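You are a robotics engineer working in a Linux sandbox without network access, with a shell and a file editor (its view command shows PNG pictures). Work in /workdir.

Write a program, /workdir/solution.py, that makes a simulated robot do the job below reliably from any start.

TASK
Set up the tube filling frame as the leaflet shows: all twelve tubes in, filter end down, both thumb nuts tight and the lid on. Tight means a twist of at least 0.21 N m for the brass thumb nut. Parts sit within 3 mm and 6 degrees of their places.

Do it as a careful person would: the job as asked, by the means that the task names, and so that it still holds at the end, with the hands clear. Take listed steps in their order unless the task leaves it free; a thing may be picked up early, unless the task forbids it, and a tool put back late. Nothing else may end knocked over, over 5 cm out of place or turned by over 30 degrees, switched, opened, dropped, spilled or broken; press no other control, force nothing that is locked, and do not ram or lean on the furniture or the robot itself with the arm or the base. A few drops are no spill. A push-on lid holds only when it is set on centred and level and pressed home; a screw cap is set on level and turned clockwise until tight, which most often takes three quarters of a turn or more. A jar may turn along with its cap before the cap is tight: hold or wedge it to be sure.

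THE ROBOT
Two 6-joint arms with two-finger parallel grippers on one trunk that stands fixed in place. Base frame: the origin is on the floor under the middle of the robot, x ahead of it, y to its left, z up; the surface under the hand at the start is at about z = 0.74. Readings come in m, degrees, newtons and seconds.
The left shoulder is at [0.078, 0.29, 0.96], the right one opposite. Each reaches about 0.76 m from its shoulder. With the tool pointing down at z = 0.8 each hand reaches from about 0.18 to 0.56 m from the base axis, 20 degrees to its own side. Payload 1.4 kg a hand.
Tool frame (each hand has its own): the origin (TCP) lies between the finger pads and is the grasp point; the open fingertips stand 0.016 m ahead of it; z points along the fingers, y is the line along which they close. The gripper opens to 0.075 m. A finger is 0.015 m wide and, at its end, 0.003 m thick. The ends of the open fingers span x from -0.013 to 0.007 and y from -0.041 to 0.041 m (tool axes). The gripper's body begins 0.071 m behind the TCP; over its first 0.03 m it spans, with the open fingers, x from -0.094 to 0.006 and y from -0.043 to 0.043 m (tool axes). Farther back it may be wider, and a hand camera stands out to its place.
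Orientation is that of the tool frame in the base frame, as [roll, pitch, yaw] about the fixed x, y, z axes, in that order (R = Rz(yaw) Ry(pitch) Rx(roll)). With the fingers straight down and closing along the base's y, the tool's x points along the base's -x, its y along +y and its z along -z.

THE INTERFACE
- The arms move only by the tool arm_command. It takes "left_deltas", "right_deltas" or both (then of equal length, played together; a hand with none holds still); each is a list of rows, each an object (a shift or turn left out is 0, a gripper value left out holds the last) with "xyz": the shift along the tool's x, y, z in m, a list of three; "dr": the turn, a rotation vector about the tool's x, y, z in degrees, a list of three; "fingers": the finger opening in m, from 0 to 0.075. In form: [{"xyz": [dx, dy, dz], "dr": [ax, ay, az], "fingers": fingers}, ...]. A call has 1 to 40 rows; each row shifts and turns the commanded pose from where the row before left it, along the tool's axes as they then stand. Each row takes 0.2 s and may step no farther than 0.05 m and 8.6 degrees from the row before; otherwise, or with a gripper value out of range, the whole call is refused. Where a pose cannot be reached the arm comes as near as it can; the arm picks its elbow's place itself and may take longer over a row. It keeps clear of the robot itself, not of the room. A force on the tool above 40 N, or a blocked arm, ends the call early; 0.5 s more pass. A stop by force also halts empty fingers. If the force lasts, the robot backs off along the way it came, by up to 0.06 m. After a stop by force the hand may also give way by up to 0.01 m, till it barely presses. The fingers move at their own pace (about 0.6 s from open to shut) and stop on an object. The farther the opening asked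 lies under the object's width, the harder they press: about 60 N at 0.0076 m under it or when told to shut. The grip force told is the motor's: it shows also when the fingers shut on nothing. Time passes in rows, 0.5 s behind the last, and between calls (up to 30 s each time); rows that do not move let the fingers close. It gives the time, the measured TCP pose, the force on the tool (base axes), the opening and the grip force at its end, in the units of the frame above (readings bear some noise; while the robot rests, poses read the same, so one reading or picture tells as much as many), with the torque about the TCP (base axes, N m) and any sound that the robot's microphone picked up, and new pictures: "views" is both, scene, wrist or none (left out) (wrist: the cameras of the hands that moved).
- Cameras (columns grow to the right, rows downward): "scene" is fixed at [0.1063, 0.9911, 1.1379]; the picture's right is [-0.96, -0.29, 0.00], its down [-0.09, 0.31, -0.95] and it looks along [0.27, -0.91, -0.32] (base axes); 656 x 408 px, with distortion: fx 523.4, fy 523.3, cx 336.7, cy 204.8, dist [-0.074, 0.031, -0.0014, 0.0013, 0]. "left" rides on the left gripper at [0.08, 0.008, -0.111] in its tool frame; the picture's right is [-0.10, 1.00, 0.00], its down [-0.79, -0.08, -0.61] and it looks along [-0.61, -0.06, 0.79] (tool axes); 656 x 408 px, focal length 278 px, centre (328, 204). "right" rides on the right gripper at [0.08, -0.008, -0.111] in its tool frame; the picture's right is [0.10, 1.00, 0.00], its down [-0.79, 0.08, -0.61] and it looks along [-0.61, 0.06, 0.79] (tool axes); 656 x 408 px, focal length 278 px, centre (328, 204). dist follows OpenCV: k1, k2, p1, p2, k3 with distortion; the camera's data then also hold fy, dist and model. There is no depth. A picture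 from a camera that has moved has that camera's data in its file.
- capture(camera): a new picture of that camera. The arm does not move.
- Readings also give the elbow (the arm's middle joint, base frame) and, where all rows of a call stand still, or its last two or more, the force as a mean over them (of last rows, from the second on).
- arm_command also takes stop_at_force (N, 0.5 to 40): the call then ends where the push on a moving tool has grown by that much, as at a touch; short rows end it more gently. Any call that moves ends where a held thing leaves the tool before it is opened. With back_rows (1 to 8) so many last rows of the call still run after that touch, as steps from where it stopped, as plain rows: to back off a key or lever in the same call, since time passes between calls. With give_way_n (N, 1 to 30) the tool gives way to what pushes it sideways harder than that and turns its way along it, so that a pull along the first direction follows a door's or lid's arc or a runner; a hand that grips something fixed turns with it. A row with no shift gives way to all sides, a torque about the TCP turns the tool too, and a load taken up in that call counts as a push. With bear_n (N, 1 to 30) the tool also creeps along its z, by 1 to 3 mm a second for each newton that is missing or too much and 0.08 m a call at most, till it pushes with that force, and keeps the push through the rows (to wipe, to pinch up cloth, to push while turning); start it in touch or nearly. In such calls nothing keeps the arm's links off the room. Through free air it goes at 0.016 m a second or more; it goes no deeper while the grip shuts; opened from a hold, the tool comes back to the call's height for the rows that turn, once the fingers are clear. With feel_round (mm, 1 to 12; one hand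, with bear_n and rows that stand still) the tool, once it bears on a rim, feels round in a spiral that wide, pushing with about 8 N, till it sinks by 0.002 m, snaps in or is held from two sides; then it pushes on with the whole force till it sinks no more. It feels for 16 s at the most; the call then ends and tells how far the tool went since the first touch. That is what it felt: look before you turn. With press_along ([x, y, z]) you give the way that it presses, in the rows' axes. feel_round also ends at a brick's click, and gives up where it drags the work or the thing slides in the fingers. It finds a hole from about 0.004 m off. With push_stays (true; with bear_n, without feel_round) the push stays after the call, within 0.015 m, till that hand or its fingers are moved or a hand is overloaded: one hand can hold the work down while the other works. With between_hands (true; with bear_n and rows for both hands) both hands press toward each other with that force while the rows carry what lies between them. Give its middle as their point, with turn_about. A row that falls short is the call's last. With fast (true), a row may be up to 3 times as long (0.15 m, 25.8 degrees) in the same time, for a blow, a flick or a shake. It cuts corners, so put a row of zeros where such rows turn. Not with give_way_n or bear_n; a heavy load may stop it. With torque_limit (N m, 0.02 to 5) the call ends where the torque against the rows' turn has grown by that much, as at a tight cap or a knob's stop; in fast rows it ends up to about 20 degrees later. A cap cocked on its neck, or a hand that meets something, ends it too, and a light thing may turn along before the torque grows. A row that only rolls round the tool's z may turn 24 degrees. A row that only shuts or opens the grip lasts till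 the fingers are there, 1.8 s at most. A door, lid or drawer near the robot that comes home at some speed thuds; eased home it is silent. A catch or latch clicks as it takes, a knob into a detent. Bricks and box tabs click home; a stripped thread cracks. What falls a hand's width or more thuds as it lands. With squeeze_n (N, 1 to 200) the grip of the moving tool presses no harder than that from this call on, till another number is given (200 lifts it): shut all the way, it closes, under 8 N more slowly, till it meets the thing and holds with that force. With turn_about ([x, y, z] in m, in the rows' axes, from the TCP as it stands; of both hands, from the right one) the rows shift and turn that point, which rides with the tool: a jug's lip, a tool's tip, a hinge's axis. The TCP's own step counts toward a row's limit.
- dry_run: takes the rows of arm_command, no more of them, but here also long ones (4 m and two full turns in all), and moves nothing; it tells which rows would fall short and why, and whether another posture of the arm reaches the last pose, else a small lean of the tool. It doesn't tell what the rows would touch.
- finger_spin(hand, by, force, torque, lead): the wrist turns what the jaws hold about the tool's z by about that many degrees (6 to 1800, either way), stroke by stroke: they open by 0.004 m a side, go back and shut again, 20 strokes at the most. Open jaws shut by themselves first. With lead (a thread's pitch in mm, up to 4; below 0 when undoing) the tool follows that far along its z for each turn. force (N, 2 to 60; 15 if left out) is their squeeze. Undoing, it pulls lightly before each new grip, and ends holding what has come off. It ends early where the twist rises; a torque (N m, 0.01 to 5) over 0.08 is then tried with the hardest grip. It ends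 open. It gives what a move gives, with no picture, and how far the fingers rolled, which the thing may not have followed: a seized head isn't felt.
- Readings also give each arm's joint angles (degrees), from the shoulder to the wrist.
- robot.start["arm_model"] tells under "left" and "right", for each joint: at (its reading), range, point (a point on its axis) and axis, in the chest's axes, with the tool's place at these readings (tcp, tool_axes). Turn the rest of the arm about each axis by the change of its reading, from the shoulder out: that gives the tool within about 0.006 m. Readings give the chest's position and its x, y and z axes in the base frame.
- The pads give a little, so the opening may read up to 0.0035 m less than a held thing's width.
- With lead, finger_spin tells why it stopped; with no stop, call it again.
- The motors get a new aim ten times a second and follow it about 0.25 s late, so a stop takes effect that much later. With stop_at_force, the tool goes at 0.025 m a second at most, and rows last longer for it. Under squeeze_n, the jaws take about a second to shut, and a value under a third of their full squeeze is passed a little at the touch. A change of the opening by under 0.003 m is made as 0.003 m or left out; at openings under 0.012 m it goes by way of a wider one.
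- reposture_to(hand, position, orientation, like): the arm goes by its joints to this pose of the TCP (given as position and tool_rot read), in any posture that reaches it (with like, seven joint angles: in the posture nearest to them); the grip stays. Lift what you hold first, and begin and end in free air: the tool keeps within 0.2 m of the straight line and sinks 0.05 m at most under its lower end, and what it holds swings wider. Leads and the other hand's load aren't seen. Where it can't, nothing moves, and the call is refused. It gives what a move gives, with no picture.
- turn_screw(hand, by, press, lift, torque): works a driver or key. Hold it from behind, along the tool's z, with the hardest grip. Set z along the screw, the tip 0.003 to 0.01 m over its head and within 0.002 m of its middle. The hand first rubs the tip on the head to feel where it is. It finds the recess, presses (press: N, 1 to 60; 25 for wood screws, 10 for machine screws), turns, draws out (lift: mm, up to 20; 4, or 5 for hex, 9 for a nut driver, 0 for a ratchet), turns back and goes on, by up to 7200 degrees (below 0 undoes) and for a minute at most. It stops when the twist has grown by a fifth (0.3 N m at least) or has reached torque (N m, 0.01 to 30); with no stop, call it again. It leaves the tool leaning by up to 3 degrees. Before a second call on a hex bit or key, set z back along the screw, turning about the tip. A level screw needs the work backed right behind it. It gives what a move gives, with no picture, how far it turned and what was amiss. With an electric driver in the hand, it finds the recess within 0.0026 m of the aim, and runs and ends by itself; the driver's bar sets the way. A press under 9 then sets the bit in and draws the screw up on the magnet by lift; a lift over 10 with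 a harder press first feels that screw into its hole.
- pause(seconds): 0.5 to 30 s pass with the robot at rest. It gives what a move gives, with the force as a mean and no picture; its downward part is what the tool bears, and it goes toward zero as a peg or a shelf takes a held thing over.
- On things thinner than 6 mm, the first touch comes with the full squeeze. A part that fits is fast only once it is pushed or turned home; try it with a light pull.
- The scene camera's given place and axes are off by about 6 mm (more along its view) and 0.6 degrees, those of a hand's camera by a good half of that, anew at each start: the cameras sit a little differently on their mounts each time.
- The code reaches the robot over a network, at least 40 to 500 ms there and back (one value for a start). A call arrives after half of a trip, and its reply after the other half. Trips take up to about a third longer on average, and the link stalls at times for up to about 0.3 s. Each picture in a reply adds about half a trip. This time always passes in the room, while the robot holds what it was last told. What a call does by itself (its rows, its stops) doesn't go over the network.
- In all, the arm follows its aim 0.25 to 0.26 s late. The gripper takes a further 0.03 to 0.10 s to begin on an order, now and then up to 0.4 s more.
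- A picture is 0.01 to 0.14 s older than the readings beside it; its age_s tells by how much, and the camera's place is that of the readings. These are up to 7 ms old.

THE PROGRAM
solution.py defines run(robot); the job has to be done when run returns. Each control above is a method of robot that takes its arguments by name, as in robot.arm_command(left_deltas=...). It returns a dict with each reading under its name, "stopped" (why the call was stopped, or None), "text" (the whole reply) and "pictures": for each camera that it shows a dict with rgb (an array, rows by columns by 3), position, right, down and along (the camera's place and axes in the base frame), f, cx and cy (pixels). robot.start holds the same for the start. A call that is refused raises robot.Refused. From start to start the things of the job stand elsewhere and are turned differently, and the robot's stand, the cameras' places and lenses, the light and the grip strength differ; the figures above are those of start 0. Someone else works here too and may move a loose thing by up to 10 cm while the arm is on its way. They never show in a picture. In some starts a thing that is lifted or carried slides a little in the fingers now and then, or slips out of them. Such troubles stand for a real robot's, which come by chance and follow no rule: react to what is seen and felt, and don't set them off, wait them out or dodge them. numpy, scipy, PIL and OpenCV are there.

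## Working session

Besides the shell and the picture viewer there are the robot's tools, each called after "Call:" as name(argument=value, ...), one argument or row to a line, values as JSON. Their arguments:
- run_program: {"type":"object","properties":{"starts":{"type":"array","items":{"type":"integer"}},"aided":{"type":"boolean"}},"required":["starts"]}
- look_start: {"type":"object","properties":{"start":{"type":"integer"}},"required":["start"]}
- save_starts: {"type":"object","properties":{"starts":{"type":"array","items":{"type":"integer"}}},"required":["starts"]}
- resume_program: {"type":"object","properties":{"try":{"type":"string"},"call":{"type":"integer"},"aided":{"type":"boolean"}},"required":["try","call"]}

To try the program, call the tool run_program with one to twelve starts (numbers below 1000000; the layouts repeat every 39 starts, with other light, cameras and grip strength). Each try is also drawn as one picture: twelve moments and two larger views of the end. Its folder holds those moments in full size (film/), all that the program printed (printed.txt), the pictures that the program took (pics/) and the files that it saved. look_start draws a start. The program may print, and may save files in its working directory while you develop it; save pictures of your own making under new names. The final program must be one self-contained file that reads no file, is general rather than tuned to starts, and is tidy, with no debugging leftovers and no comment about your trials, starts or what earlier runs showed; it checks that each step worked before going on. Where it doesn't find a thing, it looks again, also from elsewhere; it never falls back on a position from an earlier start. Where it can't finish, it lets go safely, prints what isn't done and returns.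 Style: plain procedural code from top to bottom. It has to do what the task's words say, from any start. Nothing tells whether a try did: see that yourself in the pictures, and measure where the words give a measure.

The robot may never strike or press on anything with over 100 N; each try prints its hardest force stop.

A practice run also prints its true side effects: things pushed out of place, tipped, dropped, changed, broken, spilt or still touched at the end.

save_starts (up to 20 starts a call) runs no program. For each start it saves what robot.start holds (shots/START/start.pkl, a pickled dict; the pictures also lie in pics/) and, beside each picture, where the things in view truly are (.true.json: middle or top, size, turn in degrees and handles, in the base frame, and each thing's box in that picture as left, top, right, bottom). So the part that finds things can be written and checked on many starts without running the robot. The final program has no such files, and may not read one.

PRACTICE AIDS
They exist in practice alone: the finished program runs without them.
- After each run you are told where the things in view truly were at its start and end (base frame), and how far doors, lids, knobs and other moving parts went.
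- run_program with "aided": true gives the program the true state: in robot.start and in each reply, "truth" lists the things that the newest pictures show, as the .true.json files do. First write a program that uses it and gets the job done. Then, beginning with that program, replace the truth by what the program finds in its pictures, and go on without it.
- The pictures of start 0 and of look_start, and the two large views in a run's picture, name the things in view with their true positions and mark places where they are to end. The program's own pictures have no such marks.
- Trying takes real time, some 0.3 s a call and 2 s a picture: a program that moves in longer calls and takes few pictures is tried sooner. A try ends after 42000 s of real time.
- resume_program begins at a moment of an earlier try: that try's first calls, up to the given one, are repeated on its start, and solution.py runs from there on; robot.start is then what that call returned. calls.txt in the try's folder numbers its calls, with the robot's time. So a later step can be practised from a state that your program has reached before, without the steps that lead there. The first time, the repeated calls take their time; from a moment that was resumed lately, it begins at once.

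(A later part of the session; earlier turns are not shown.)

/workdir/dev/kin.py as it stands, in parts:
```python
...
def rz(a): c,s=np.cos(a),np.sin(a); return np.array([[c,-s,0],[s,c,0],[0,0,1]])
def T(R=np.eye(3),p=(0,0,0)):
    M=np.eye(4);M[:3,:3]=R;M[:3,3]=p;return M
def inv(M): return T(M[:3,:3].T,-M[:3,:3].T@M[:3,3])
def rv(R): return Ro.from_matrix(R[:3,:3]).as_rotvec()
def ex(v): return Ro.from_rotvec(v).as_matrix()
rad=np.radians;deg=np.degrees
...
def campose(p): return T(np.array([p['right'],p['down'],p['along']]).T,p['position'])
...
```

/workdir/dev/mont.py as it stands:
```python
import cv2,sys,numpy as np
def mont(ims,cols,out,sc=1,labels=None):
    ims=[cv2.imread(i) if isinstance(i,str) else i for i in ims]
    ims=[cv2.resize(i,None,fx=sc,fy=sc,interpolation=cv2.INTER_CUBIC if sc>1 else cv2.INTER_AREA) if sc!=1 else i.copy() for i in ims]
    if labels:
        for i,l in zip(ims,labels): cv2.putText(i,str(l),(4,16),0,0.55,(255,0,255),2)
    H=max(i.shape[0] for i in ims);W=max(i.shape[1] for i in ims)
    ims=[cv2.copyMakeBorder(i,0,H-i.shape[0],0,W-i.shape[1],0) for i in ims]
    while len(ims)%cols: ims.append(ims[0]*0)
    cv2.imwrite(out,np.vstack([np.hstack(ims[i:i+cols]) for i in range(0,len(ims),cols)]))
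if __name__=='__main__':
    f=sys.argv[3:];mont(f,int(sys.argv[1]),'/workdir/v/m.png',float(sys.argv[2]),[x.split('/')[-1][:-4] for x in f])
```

```bash
cd /workdir/runs/006_start0; cat > /tmp/a.py <<'E'
import sys;sys.path.insert(0,'/workdir/dev')
from mont import *
import glob
f=sorted(glob.glob('p0*.png'))
mont([cv2.imread(x)[0:260,148:508] for x in f[:25]],5,'/workdir/v/m.png',1.1,[x[:4] for x in f])
cv2.imwrite('/workdir/v/a.png',cv2.resize(cv2.imread(f[25])[::-1,::-1],None,fx=2.4,fy=2.4,interpolation=cv2.INTER_CUBIC))
E
python3 /tmp/a.py
```

```text
(no output)
```

View /workdir/v/m.png

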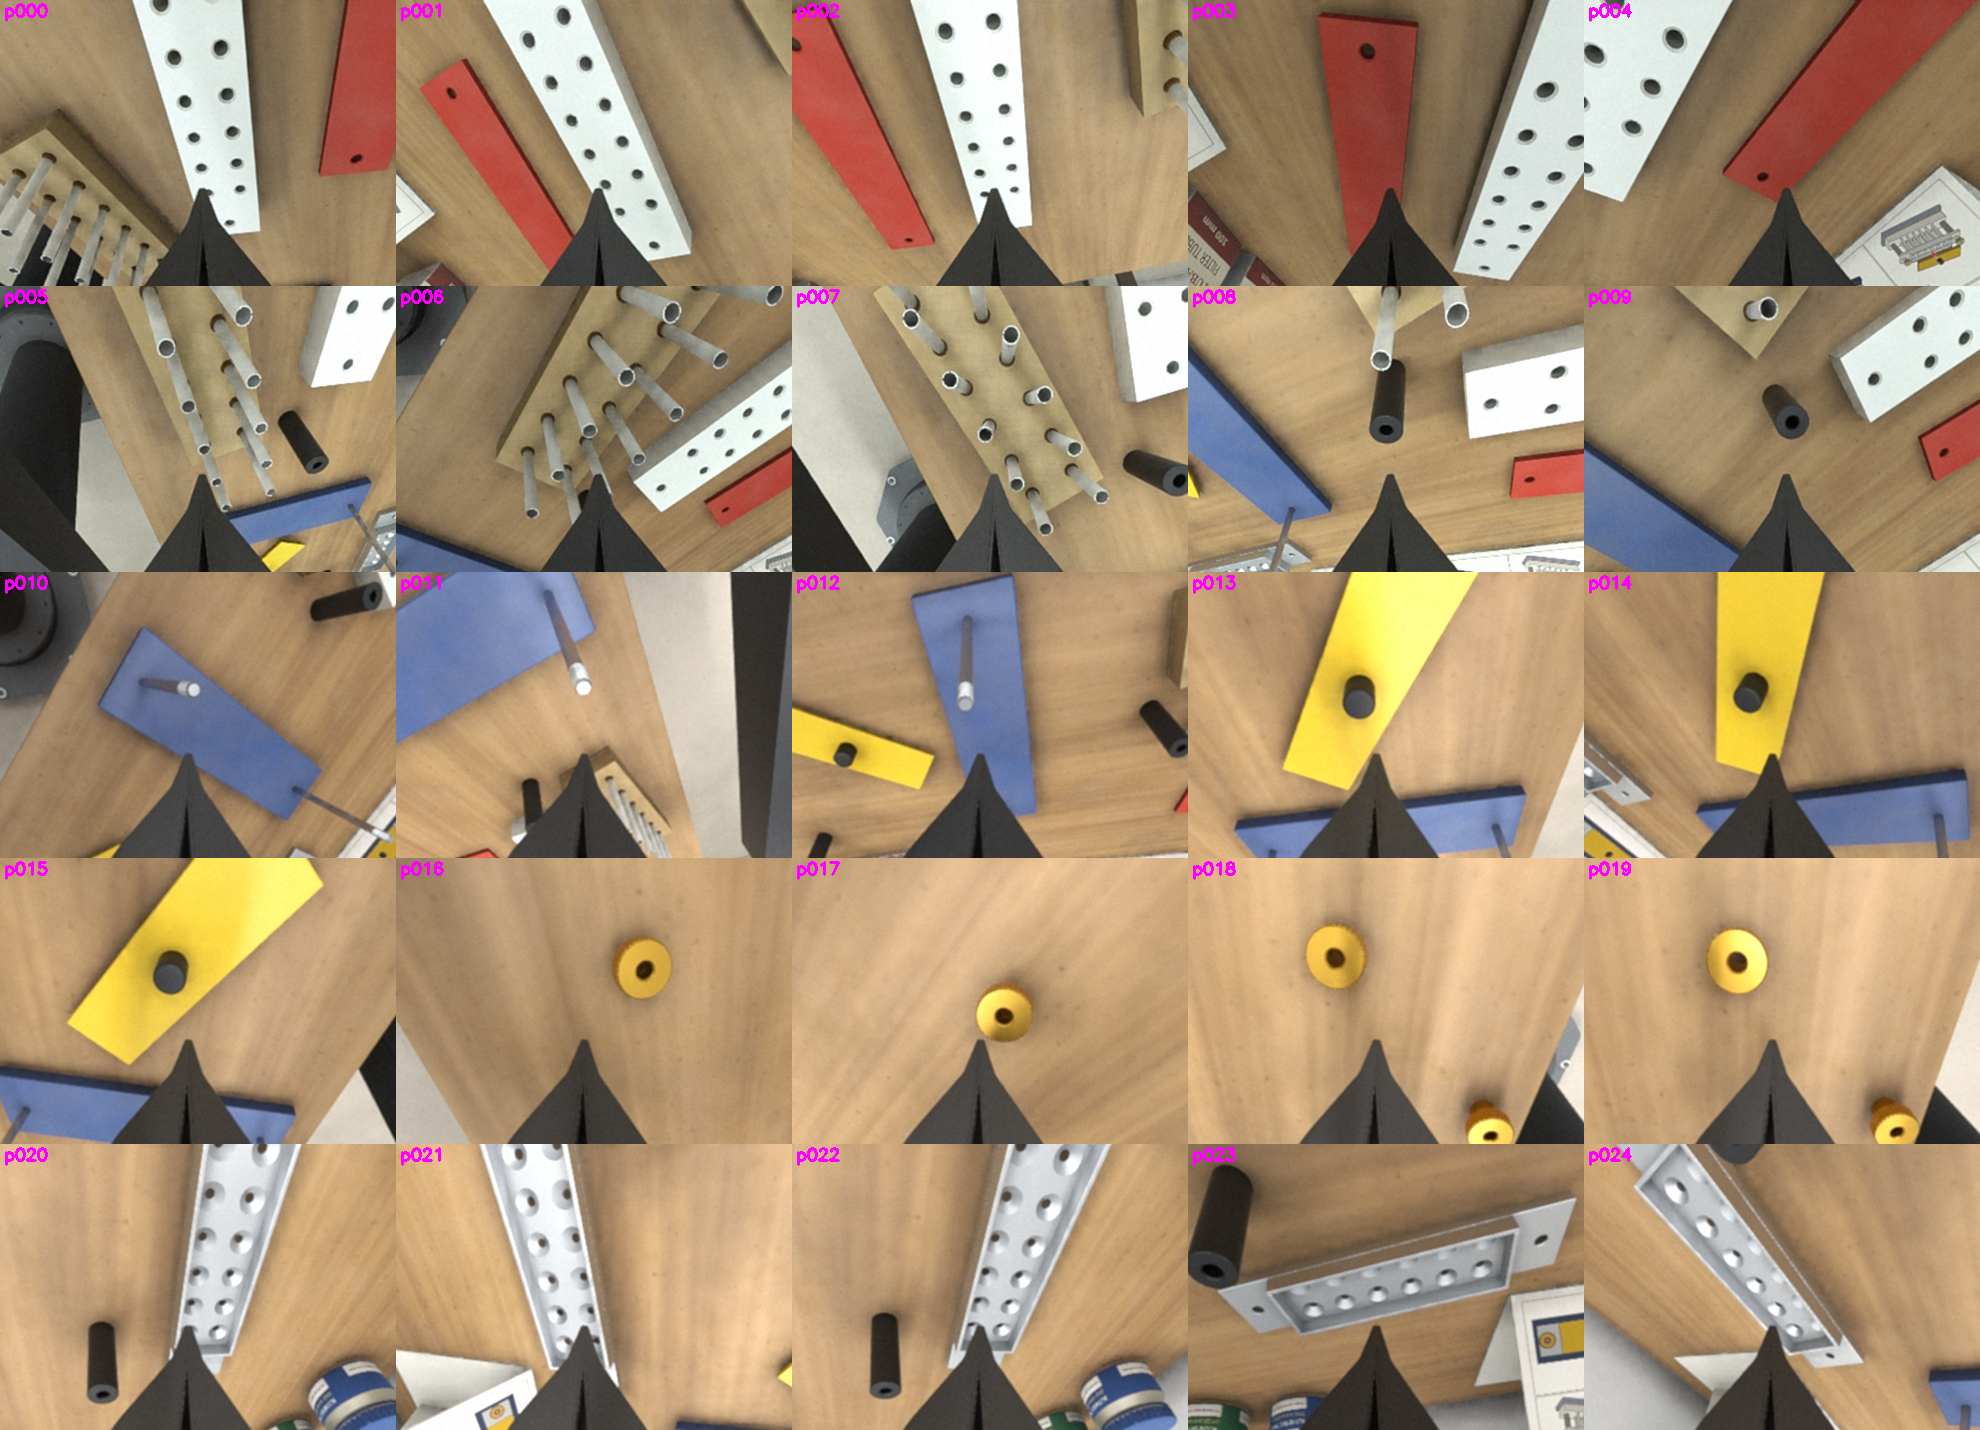

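View /workdir/v/a.png

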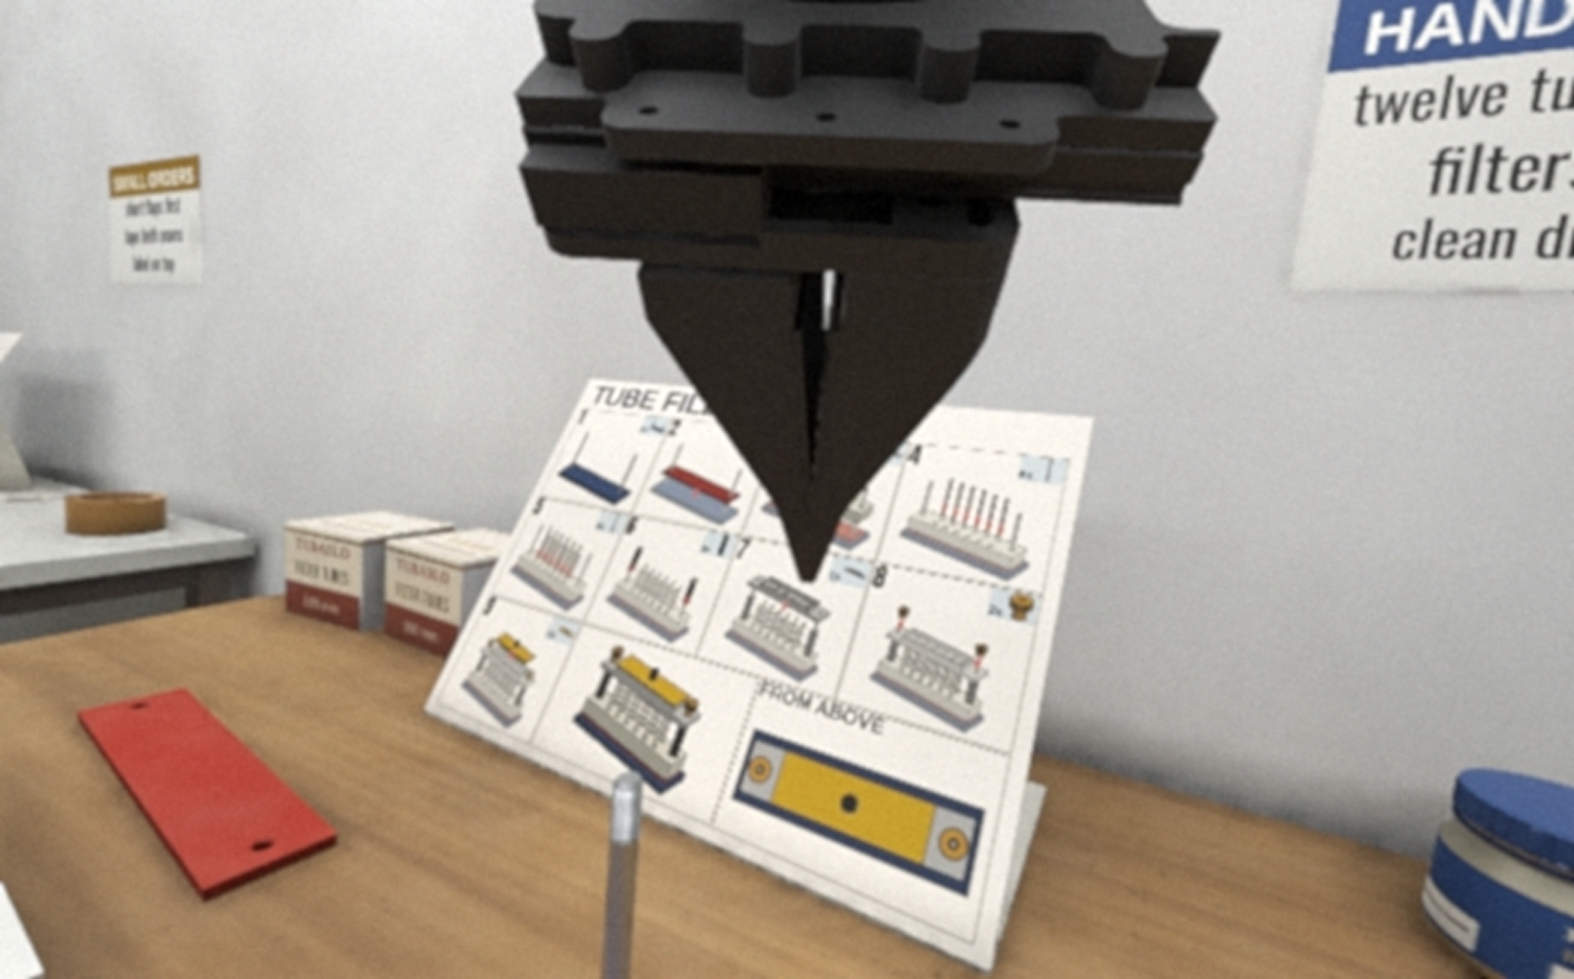

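```bash
cd /workdir; cat > /tmp/a.py <<'E'
import sys;sys.path.insert(0,'/workdir/dev')
from mont import *
d='runs/006_start0/'
def c(f,x,y,w=50): return cv2.resize(cv2.imread(f)[y-w//2:y+w//2,x-w//2:x+w//2],(400,400),interpolation=cv2.INTER_CUBIC)
ims=[c(d+'p000_left.png',349,43,40),c(d+'p003_left.png',310,46,40),c(d+'p008_left.png',327,125,50),c(d+'p011_right.png',315,95,50),
c(d+'p019_right.png',430,250,70),c(d+'p016_right.png',372,100,70),c(d+'p022_right.png',360,50,80),c(d+'p023_right.png',455,85,90),
c(d+'p006_left.png',345,65,70),c(d+'p025_right.png',395,70,50),c('shots/0/pics/000_scene.png',412,180,50),c('shots/0/pics/000_scene.png',275,185,70)]
mont(ims,4,'v/m.png')
E
python3 /tmp/a.py
```

```text
(no output)
```

View /workdir/v/m.png

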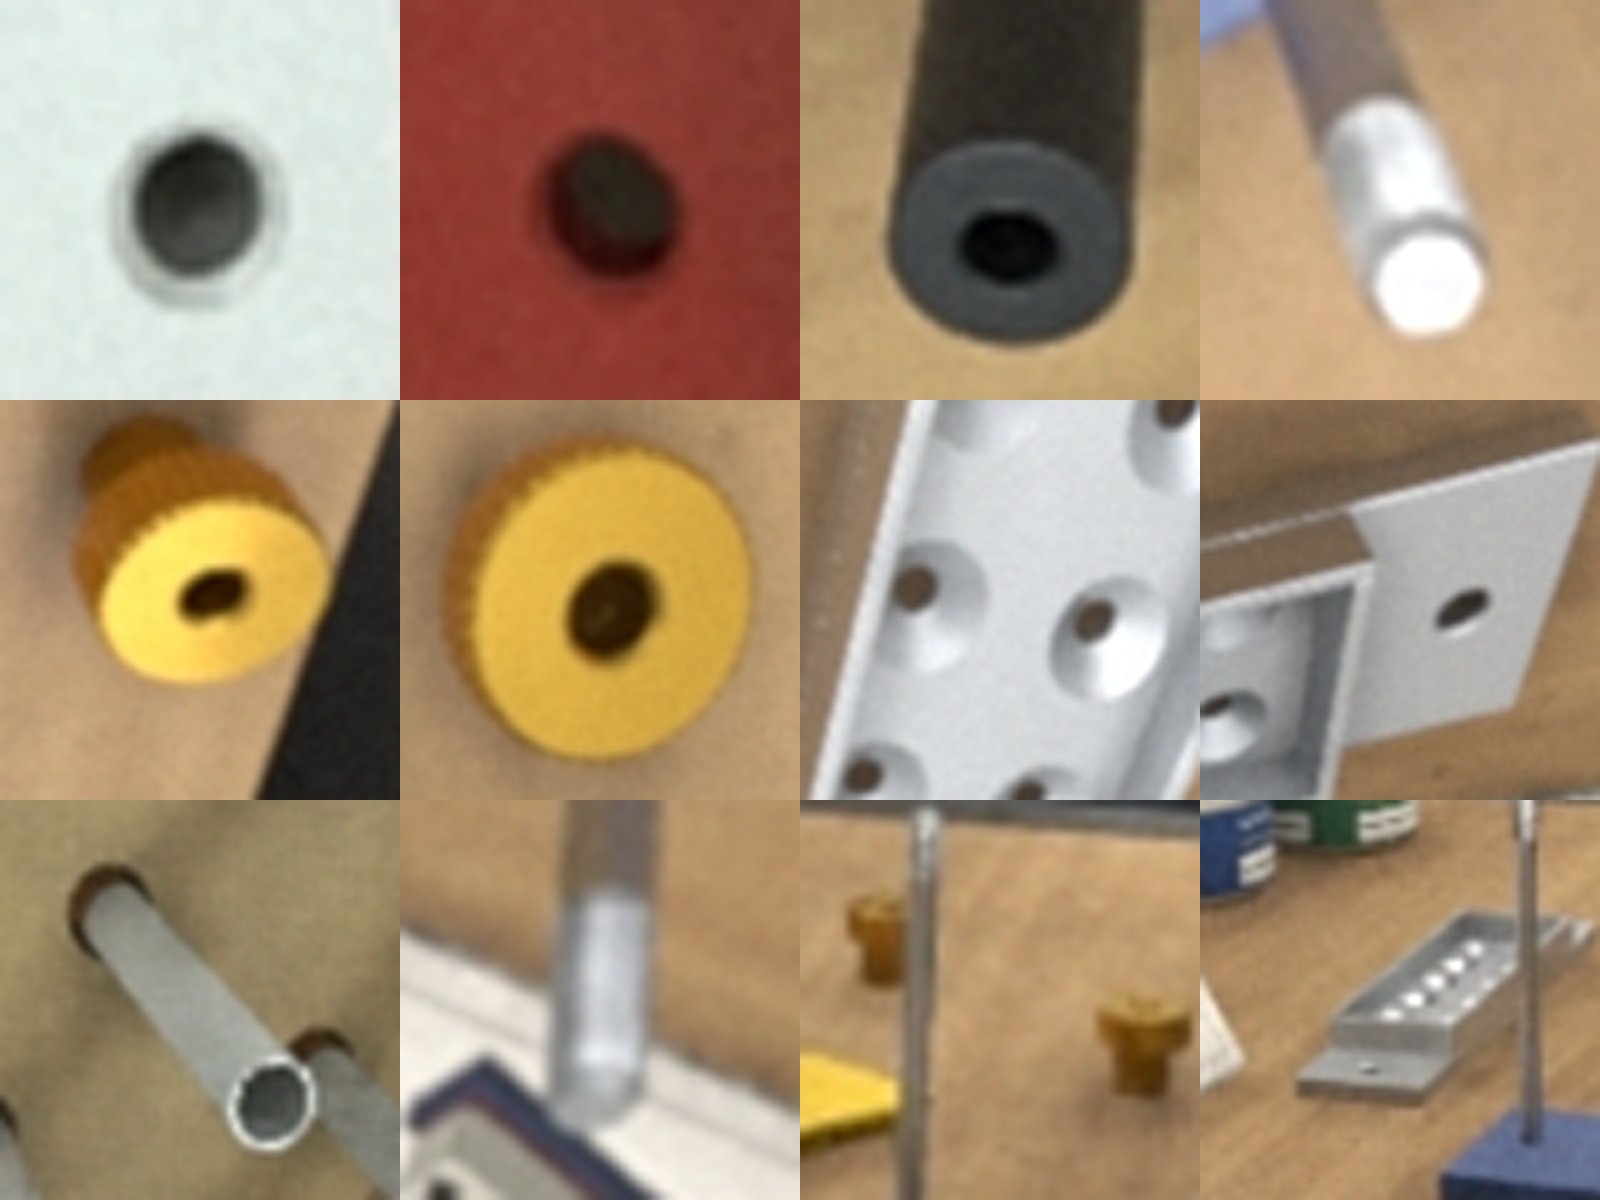

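```bash
cd /workdir/dev; cat > ba.py <<'E'
from rob import *
from scipy.optimize import least_squares
from scipy.ndimage import map_coordinates
np.set_printoptions(precision=4,suppress=True,linewidth=170)
D0=dict(bl=.135,bw=.04,bt=.015,px=.11,pr=.004,ptop=.151,ptr=.003,pth=.135,
 padl=.128,padw=.028,padt=.008,padr=.0047,padz=.001,padx=.11,
 kl=.128,kw=.028,kt=.03,kr=.0045,kz=.0015,kp=.026,ky=.012,kx=.11,kR=.0047,
 rl=.1,rw=.036,rt=.03,rp=.032,ry=.018,tr=.004,tt=.106,
 sr=.011,sh=.071,si=.0047,
 nr=.015,nh=.026,nz=.015,nn=.009,ni=.0045,
 ll=.09,lw=.028,lt=.008,lr=.009,lh=.026,
 yl=.128,yw=.028,yt=.01,yL=.09,yW=.028,yh=.026,yx=.11,yr=.0047,fr=.0025,fz=.004,fR=.0085,wall=.003)
def model(k,d):
    if k=='base': return [('box',d['bl'],d['bw'],0,d['bt'])]+[e for s in(-1,1) for e in[('cyl',s*d['px'],0,d['pr'],d['bt'],d['ptop']-.002,0),('ring',s*d['px'],0,d['ptr'],d['ptop'])]]
    if k=='pad': return [('box',d['padl'],d['padw'],0,d['padt'])]+[('ring',s*d['padx'],0,d['padr'],d['padt']-d['padz']) for s in(-1,1)]
    if k=='block': return [('box',d['kl'],d['kw'],0,d['kt'])]+[('ring',s*d['kx'],0,d['kR'],d['kt']-d['kz']) for s in(-1,1)]+[('ring',(i-2.5)*d['kp'],s*d['ky'],d['kr'],d['kt']-d['kz']) for i in range(6) for s in(-1,1)]
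    if k=='rack': return [('box',d['rl'],d['rw'],0,d['rt'])]+[('cyl',(i-2.5)*d['rp'],s*d['ry'],d['tr'],d['rt']+.003,d['tt'],0) for i in range(6) for s in(-1,1)]+[('ring',(i-2.5)*d['rp'],s*d['ry'],d['tr'],d['tt']) for i in range(6) for s in(-1,1)]
    if k[:-1]=='sleeve': return [('cyl',0,0,d['sr'],0,d['sh'],1),('ring',0,0,d['si'],d['sh'])]
    if k[:-1]=='nut': return [('cyl',0,0,d['nr'],d['nz'],d['nh'],1),('cyl',0,0,d['nn'],0,d['nz'],2),('ring',0,0,d['ni'],d['nh'])]
    if k=='lid': return [('box',d['ll'],d['lw'],d['lt']-.004,d['lt'],'top'),('cyl',0,0,d['lr'],d['lt'],d['lh'],1)]
    if k=='tray': return [('box',d['yl'],d['yw'],0,d['yt'],'top'),('box',d['yL'],d['yW'],d['yt'],d['yh'],'top')]+[('ring',s*d['yx'],0,d['yr'],d['yt']) for s in(-1,1)]+[('ring',(i-2.5)*d['kp'],s*d['ky'],d['fr'],d['fz']) for i in range(6) for s in(-1,1)]
def samples(prims,c):
    P=[];Tn=[];V=[]
    def line(a,b,n,v):
        a,b=np.array(a),np.array(b);t=(np.arange(n)+.5)/n;P.append(a+t[:,None]*(b-a));Tn.append(np.tile((b-a)/np.linalg.norm(b-a),(n,1)));V.append(np.full(n,v))
    def circ(x,y,r,z,n,v):
        a=np.arange(n)*2*np.pi/n;u=np.c_[np.cos(a),np.sin(a),0*a];P.append([x,y,z]+r*u);Tn.append(np.c_[-u[:,1],u[:,0],0*a]);V.append(v(u) if callable(v) else np.full(n,v))
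    for p in prims:
        if p[0]=='box':
            hx,hy,z0,z1=p[1:5];top=len(p)>5;fx={s:s*c[0]>hx+.01 for s in(-1,1)};fy={s:s*c[1]>hy+.01 for s in(-1,1)}
            for s in(-1,1):
                line((-hx,s*hy,z1),(hx,s*hy,z1),30,True);line((s*hx,-hy,z1),(s*hx,hy,z1),12,True)
                if not top:
                    line((-hx,s*hy,z0),(hx,s*hy,z0),30,fy[s]);line((s*hx,-hy,z0),(s*hx,hy,z0),12,fx[s])
                    for t in(-1,1): line((s*hx,t*hy,z0),(s*hx,t*hy,z1),3,fx[s]!=fy[t])
        elif p[0]=='ring': circ(*p[1:5],12,True)
        else:
            _,x,y,r,z0,z1,caps=p;e=np.array([c[0]-x,c[1]-y]);L=np.linalg.norm(e);a=np.arctan2(e[1],e[0]);b=np.arccos(min(r/L,1))
            for s in(-1,1):
                q=[x+r*np.cos(a+s*b),y+r*np.sin(a+s*b)];line(q+[z0],q+[z1],8,L>r+.02)
            if caps==1: circ(x,y,r,z1,24,True)
            if caps: circ(x,y,r,z0,24,lambda u:u[:,:2]@e>r+.01)
    return np.vstack(P),np.vstack(Tn),np.concatenate(V)
def hidden(prims,c,P):
    d=c-P;L=np.linalg.norm(d,axis=1);d=d/L[:,None];h=np.zeros(len(P),bool);e=.0006
    for p in prims:
        if p[0]=='box':
            lo=np.array([-p[1]+e,-p[2]+e,p[3]+e]);hi=np.array([p[1]-e,p[2]-e,p[4]-.002 if p[4]-p[3]>.005 else p[4]-e])
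            a,b=(lo-P)/d,(hi-P)/d;t0=np.minimum(a,b).max(1);t1=np.maximum(a,b).min(1);h|=(t1>t0)&(t0>0)
        elif p[0]=='cyl':
            o=P[:,:2]-p[1:3];A=(d[:,:2]**2).sum(1)+1e-12;B=(o*d[:,:2]).sum(1);q=B*B-A*((o*o).sum(1)-(p[3]-e)**2);s=np.sqrt(np.maximum(q,0))
            t0=np.maximum((-B-s)/A,(p[4]+e-P[:,2])/d[:,2]);t1=np.minimum((-B+s)/A,(p[5]-e-P[:,2])/d[:,2]);h|=(q>0)&(t1>t0)&(t1>0)
    return h
def proj(C,P,K=(277.6,328,204,0)):
    Q=(P-C[:3,3])@C[:3,:3];x=Q[:,:2]/Q[:,2:];return K[0]*x*(1+K[3]*(x*x).sum(1)[:,None])+[K[1]-.5,K[2]-.5],Q[:,2]
def tp(M,P): return P@M[:3,:3].T+M[:3,3]
def gmask(im,op):
    m=np.zeros(im.shape[:2],np.uint8);w=op*1000
    m[300:,int(150-w*.9):int(505+w*.9)]=1
    for s in(-1,1): cv2.fillPoly(m,[np.int32([[328+s*(w*.9-22),160],[328+s*(w*.9+26),160],[328+s*(w*1.9+115),300],[328+s*(w*.8-22),310]])],1)
    return m
def scene(C,poses,d,mask,K):
    out=[];M={k:model(k,d) for k in poses}
    for k,X in poses.items():
        P,Tn,V=samples(M[k],tp(inv(X),C[:3,3]));W=tp(X,P);u,z=proj(C,W,K);u2,_=proj(C,tp(X,P+1e-4*Tn),K)
        V=V&(z>.05)&(z<.6)&(u>4).all(1)&(u<[651,403]).all(1)
        V[V]=mask[u[V,1].astype(int),u[V,0].astype(int)]==0
        for j,Y in poses.items():
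            if V.any(): V[V]=~hidden(M[j],tp(inv(Y),C[:3,3]),tp(inv(Y),W[V]))
        t=u2-u;n=np.c_[t[:,1],-t[:,0]];n/=np.linalg.norm(n,axis=1)[:,None]+1e-12
        i=np.flatnonzero(V);out.append((k,i,W[i],u[i],n[i]))
    return out
def search(f,u,n,R):
    s=np.arange(-R-1,R+1.01,.5);t=np.c_[-n[:,1],n[:,0]];pr=0
    for o in(-1,0,1):
        q=(u[:,None]+s[None,:,None]*n[:,None]+o*t[:,None]).astype(np.float32);pr=pr+cv2.remap(f,q[...,0],q[...,1],cv2.INTER_CUBIC,borderMode=cv2.BORDER_REPLICATE)/3
    g=np.linalg.norm(pr[:,2:]-pr[:,:-2],axis=2);s=s[1:-1];pk=(g[:,1:-1]>=g[:,2:])&(g[:,1:-1]>g[:,:-2])
    sc=pk*np.minimum(g[:,1:-1],30)*np.exp(-.5*(s[1:-1]/(R*.6))**2);j=sc.argmax(1)+1;r=np.arange(len(u));a,b,c=g[r,j-1],g[r,j],g[r,j+1]
    return s[j]+.25*(a-c)/np.minimum(a-2*b+c,-1e-6),(sc.max(1)>0)&(b>7)
def upd(C,x): return C@T(ex(x[:3]),x[3:])
def coarse(f,C,S,K,rng=7):
    g=cv2.GaussianBlur(f,(0,0),1.2);gx=cv2.Sobel(g,5,1,0)/8;gy=cv2.Sobel(g,5,0,1)/8
    mp=np.array([np.linalg.norm(gx*np.cos(a)+gy*np.sin(a),axis=2) for a in np.arange(8)*np.pi/8]);mx=mp.max(0)+1e-6
    mp=np.minimum(mx,14)*(mp/mx)**8;mp=np.array([cv2.GaussianBlur(cv2.dilate(m,np.ones((3,3))),(0,0),1.5) for m in mp])
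    W=np.vstack([s[2] for s in S]);n=np.vstack([s[4] for s in S]);o=np.round(np.arctan2(n[:,1],n[:,0])/np.pi*8).astype(int)%8
    def sc(x):
        u=np.round(proj(upd(C,x),W,K)[0]).astype(int);return mp[o,u[:,1].clip(0,407),u[:,0].clip(0,655)].mean()
    r=np.random.default_rng(0);X=r.normal(size=(2500,6))*np.r_[rad([2.5]*3),[.004]*3]*rng/7
    for it in range(6):
        v=np.array([sc(x) for x in X]);E=X[np.argsort(-v)[:12]];X=np.vstack([E,np.repeat(E,30,0)+r.normal(size=(360,6))*np.r_[rad([.6]*3),[.003]*3]*.75**it])
    return upd(C,X[0])
def refine(f,C,poses,d,mask,K,Rs=(4,3,2,2)):
    for R in Rs:
        S=scene(C,poses,d,mask,K);W=np.vstack([s[2] for s in S]);u=np.vstack([s[3] for s in S]);n=np.vstack([s[4] for s in S]);e,g=search(f,u,n,R)
        tg=(u*n).sum(1)+e
        x=least_squares(lambda x:np.r_[((proj(upd(C,x),W[g],K)[0]*n[g]).sum(1)-tg[g]),x*[30,30,30,100,100,100]],np.zeros(6),loss='cauchy',f_scale=R*.25,x_scale=1e-3).x;C=upd(C,x)
    return C,(g&(abs(e)<.8)).mean(),len(g)
def draw(im,S,sc=2):
    im=cv2.resize(im,None,fx=sc,fy=sc,interpolation=cv2.INTER_CUBIC)
    for s in S:
        for u in s[3]: cv2.circle(im,tuple(np.int32(((u+.5)*sc-.5)*8)),6,(0,255,0),-1,cv2.LINE_AA,3)
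    return im
def load(run):
    out=[]
    for e in pickle.load(open(f'../runs/{run}/log.pkl','rb')):
        for h,p in e['pics'].items():
            if h!='scene': out.append(dict(h=h,e=e,p=p,file=f"../runs/{run}/{p['file']}",tag=e['tag']))
    return out
def planar(x,y,a): return T(rz(a),(x,y,.74))
E
cat > t2.py <<'E'
from ba import *
from mont import mont
V=[v for r in('005_start0','006_start0') for v in load(r) if v['tag'] not in('fingers','leaf')]
X=dict(base=[.391,-.006,rad(1)],pad=[.568,.364,rad(-100)],block=[.447,.34,rad(-98)],rack=[.3112,.265,rad(-81)],sleeve0=[.399,.164,0])
poses={k:planar(*x) for k,x in X.items()};K=(277.6,328,204,0);ims=[]
for i,v in enumerate(V[:45:4]):
    im=cv2.imread(v['file']);f=im.astype(np.float32);m=gmask(im,v['e'][v['h']+'_opening']);C0=campose(v['p']);C0[:3,:3]=Ro.from_matrix(C0[:3,:3]).as_matrix()
    C=coarse(f,C0,scene(C0,poses,D0,m,K),K);C,q,n=refine(f,C,poses,D0,m,K)
    D=inv(C0)@C;print(i,v['h'],round(q,2),n,deg(rv(D)),D[:3,3]*1e3);ims.append(draw(im,scene(C,poses,D0,m,K),1))
mont(ims,3,'../v/m.png')
E
time python3 t2.py
```

```text
0 left 0.74 698 [1.2659 0.7928 1.4366] [-1.6908 -2.3669 -0.182 ]
1 left 0.71 586 [-0.7857 -1.6092 -1.0298] [-0.6216 -0.5273  4.3343]
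2 left 0.66 570 [ 1.3727  0.1353 -0.2392] [-5.924  -0.2948 -2.7635]
3 left 0.69 320 [ 2.6673 -1.02   -0.006 ] [ 6.1297 -0.9907 -0.5646]
4 left 0.82 443 [1.2548 1.495  0.6786] [-1.2264  5.726   2.049 ]
5 left 0.7 422 [ 2.9681 -0.0235 -0.2303] [2.4106 2.6637 0.5431]
6 left 0.73 909 [-0.9796 -0.9171 -0.9419] [-3.6759 -3.4939  5.8612]
7 left 0.75 866 [-0.5533 -0.8846 -1.0819] [-2.6823 -0.842   3.8507]
8 left 0.74 799 [-0.6416 -1.371  -0.9001] [-3.0912 -5.7832  3.6898]
9 right 0.72 435 [-1.1266  0.4574 -2.2473] [0.4707 7.7976 0.6761]
10 right 0.71 250 [ 0.1165  0.8307 -3.2661] [-3.795   4.5889  0.0738]
11 right 0.7 393 [ 0.3042 -0.0467 -3.3716] [ 2.1062  6.9415 -0.2398]
real	0m4.555s
user	0m4.363s
sys	0m0.297s
```

View /workdir/v/m.png

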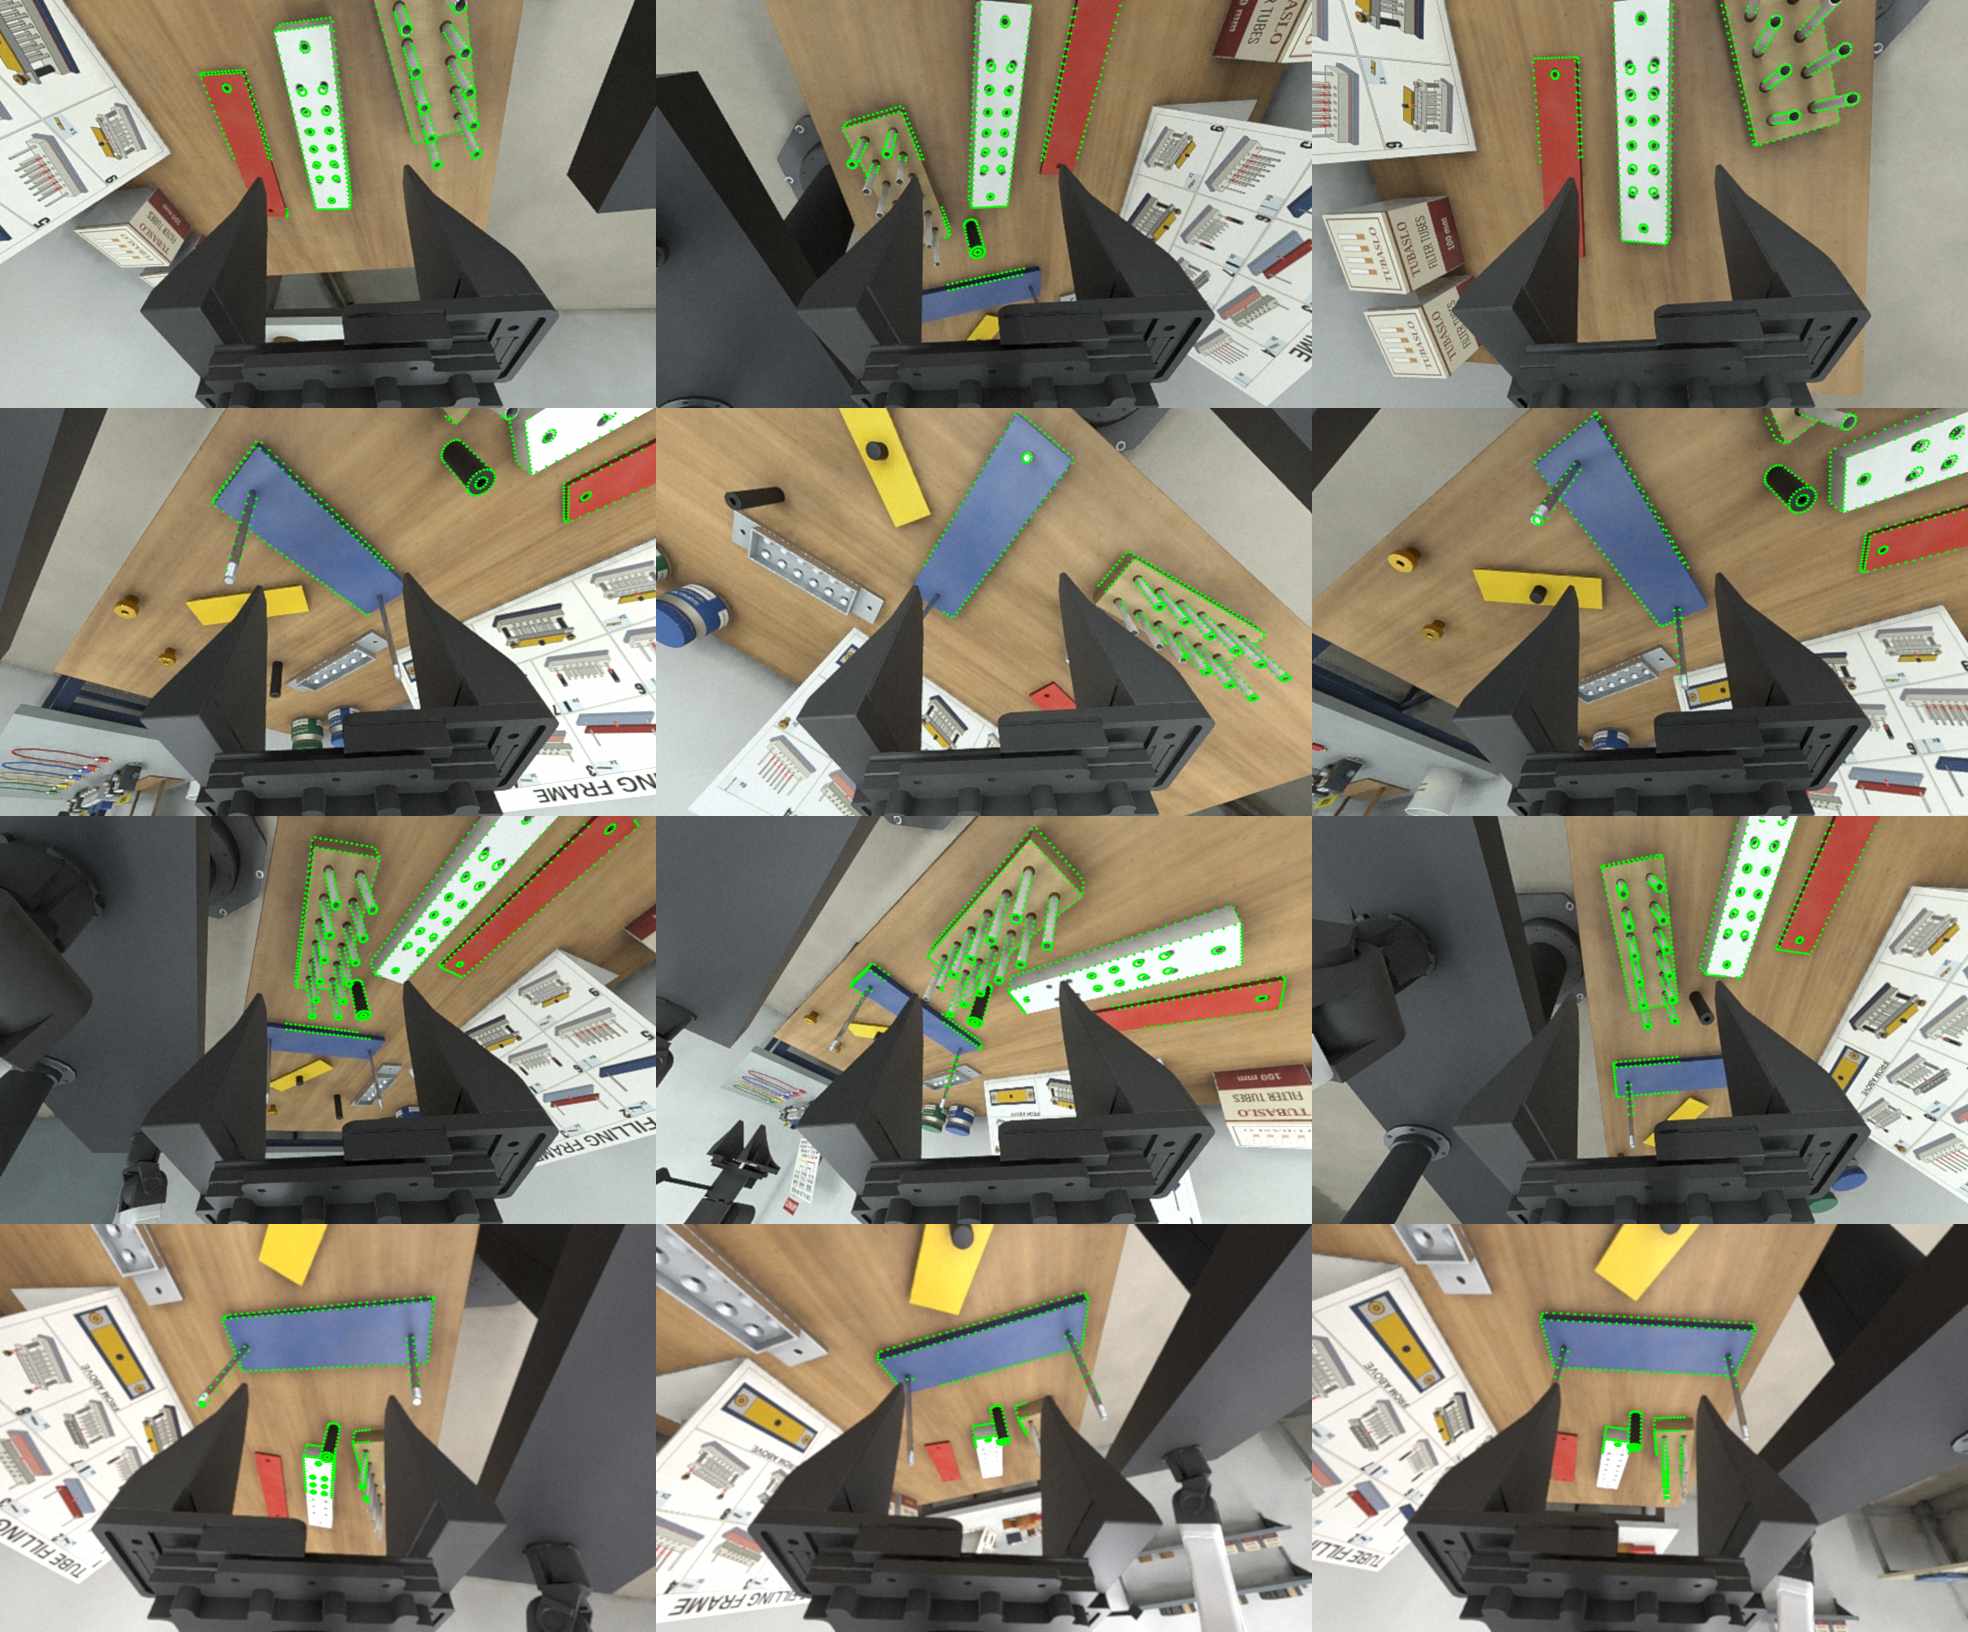

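```bash
cd /workdir/dev; cat > t2.py <<'E'
from ba import *
from mont import mont
V=[v for r in('005_start0','006_start0') for v in load(r) if v['tag'] not in('fingers','leaf')]
X=dict(base=[.391,-.006,rad(1)],pad=[.568,.364,rad(-100)],block=[.447,.34,rad(-98)],rack=[.3112,.265,rad(-81)],sleeve0=[.399,.164,0])
K=(277.6,328,204,0);d=dict(D0,kp=.0275)
for v in V:
    v['im']=cv2.imread(v['file']);v['m']=gmask(v['im'],v['e'][v['h']+'_opening']);C0=campose(v['p']);C0[:3,:3]=Ro.from_matrix(C0[:3,:3]).as_matrix();v['C0']=C0
def fit(v):
    poses={k:planar(*x) for k,x in X.items()};f=v['im'].astype(np.float32)
    C=coarse(f,v['C0'],scene(v['C0'],poses,d,v['m'],K),K);v['C'],v['q'],v['n']=refine(f,C,poses,d,v['m'],K)
def g(i,u,w,z):
    C=V[i]['C'];r=C[:3,:3]@[(u-328)/277.6,(w-204)/277.6,1];return (C[:3,3]+r*(z+.74-C[2,3])/r[2])[:2]
fit(V[16]);fit(V[20])
a,b=g(16,742-656,531-408,.01),g(16,871-656,606-408,.01);X['tray']=[*(a+b)/2,np.arctan2(*(b-a)[::-1])]
a,b=g(16,896-656,527-408,.008),g(16,931-656,515-408,.008);c=g(16,876-656,449-408,.026);X['lid']=[*c,np.arctan2(*((a+b)/2-c)[::-1])]
X['sleeve1']=[*g(16,733-656,499-408,.071),0];X['nut0']=[*g(20,1401-1312,562-408,.026),0];X['nut1']=[*g(20,1431-1312,632-408,.026),0]
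print(X)
for v in V: fit(v)
print([(round(v['q'],2),v['n']) for v in V])
pickle.dump((X,d,K,[v['C'] for v in V]),open('ba0.pkl','wb'))
poses={k:planar(*x) for k,x in X.items()}
mont([draw(v['im'],scene(v['C'],poses,d,v['m'],K),1) for v in V[47::5][:9]],3,'../v/m.png')
E
time python3 t2.py | sed 's/np.float64//g'
```

```text
{'base': [0.391, -0.006, (0.017453292519943295)], 'pad': [0.568, 0.364, (-1.7453292519943295)], 'block': [0.447, 0.34, (-1.710422666954443)], 'rack': [0.3112, 0.265, (-1.413716694115407)], 'sleeve0': [0.399, 0.164, 0], 'tray': [(0.6144105631579098), (-0.19697539545480336), (1.66116946762107)], 'lid': [(0.3820055200870464), (-0.16274586121180765), (0.936090994328389)], 'sleeve1': [(0.5306679382031062), (-0.2771698904655174), 0], 'nut0': [(0.25266466457216136), (-0.27506596231579367), 0], 'nut1': [(0.3501819678428516), (-0.36503440710793644), 0]}
[((0.76), 695), ((0.76), 640), ((0.75), 1009), ((0.66), 518), ((0.69), 584), ((0.7), 614), ((0.7), 1060), ((0.8), 817), ((0.68), 570), ((0.75), 591), ((0.73), 1132), ((0.74), 636), ((0.67), 517), ((0.62), 405), ((0.71), 1026), ((0.72), 604), ((0.76), 740), ((0.74), 285), ((0.67), 1049), ((0.74), 1156), ((0.64), 730), ((0.7), 828), ((0.68), 485), ((0.71), 1191), ((0.74), 909), ((0.78), 913), ((0.73), 905), ((0.73), 742), ((0.76), 867), ((0.76), 645), ((0.78), 765), ((0.76), 669), ((0.76), 792), ((0.81), 696), ((0.69), 690), ((0.74), 678), ((0.73), 530), ((0.68), 504), ((0.69), 1133), ((0.72), 558), ((0.67), 406), ((0.71), 494), ((0.66), 919), ((0.64), 971), ((0.68), 512), ((0.66), 342), ((0.62), 411), ((0.56), 336), ((0.55), 456), ((0.6), 632), ((0.57), 376), ((0.66), 380), ((0.57), 445), ((0.6), 424), ((0.58), 513), ((0.57), 343), ((0.47), 235), ((0.62), 352), ((0.61), 167), ((0.6), 352), ((0.63), 182), ((0.52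), 265), ((0.53), 188), ((0.59), 210), ((0.56), 332), ((0.57), 299), ((0.7), 594), ((0.71), 306), ((0.71), 460), ((0.65), 351), ((0.59), 557), ((0.77), 603), ((0.72), 997), ((0.72), 507), ((0.61), 837), ((0.7), 554), ((0.62), 412), ((0.6), 231), ((0.64), 998), ((0.56), 252), ((0.51), 314), ((0.56), 248), ((0.74), 61), ((0.76), 68), ((0.48), 218), ((0.58), 180), ((0.65), 207), ((0.5), 201), ((0.66), 188), ((0.59), 231), ((0.6), 579)]
real	0m34.650s
user	0m33.532s
sys	0m1.308s
```

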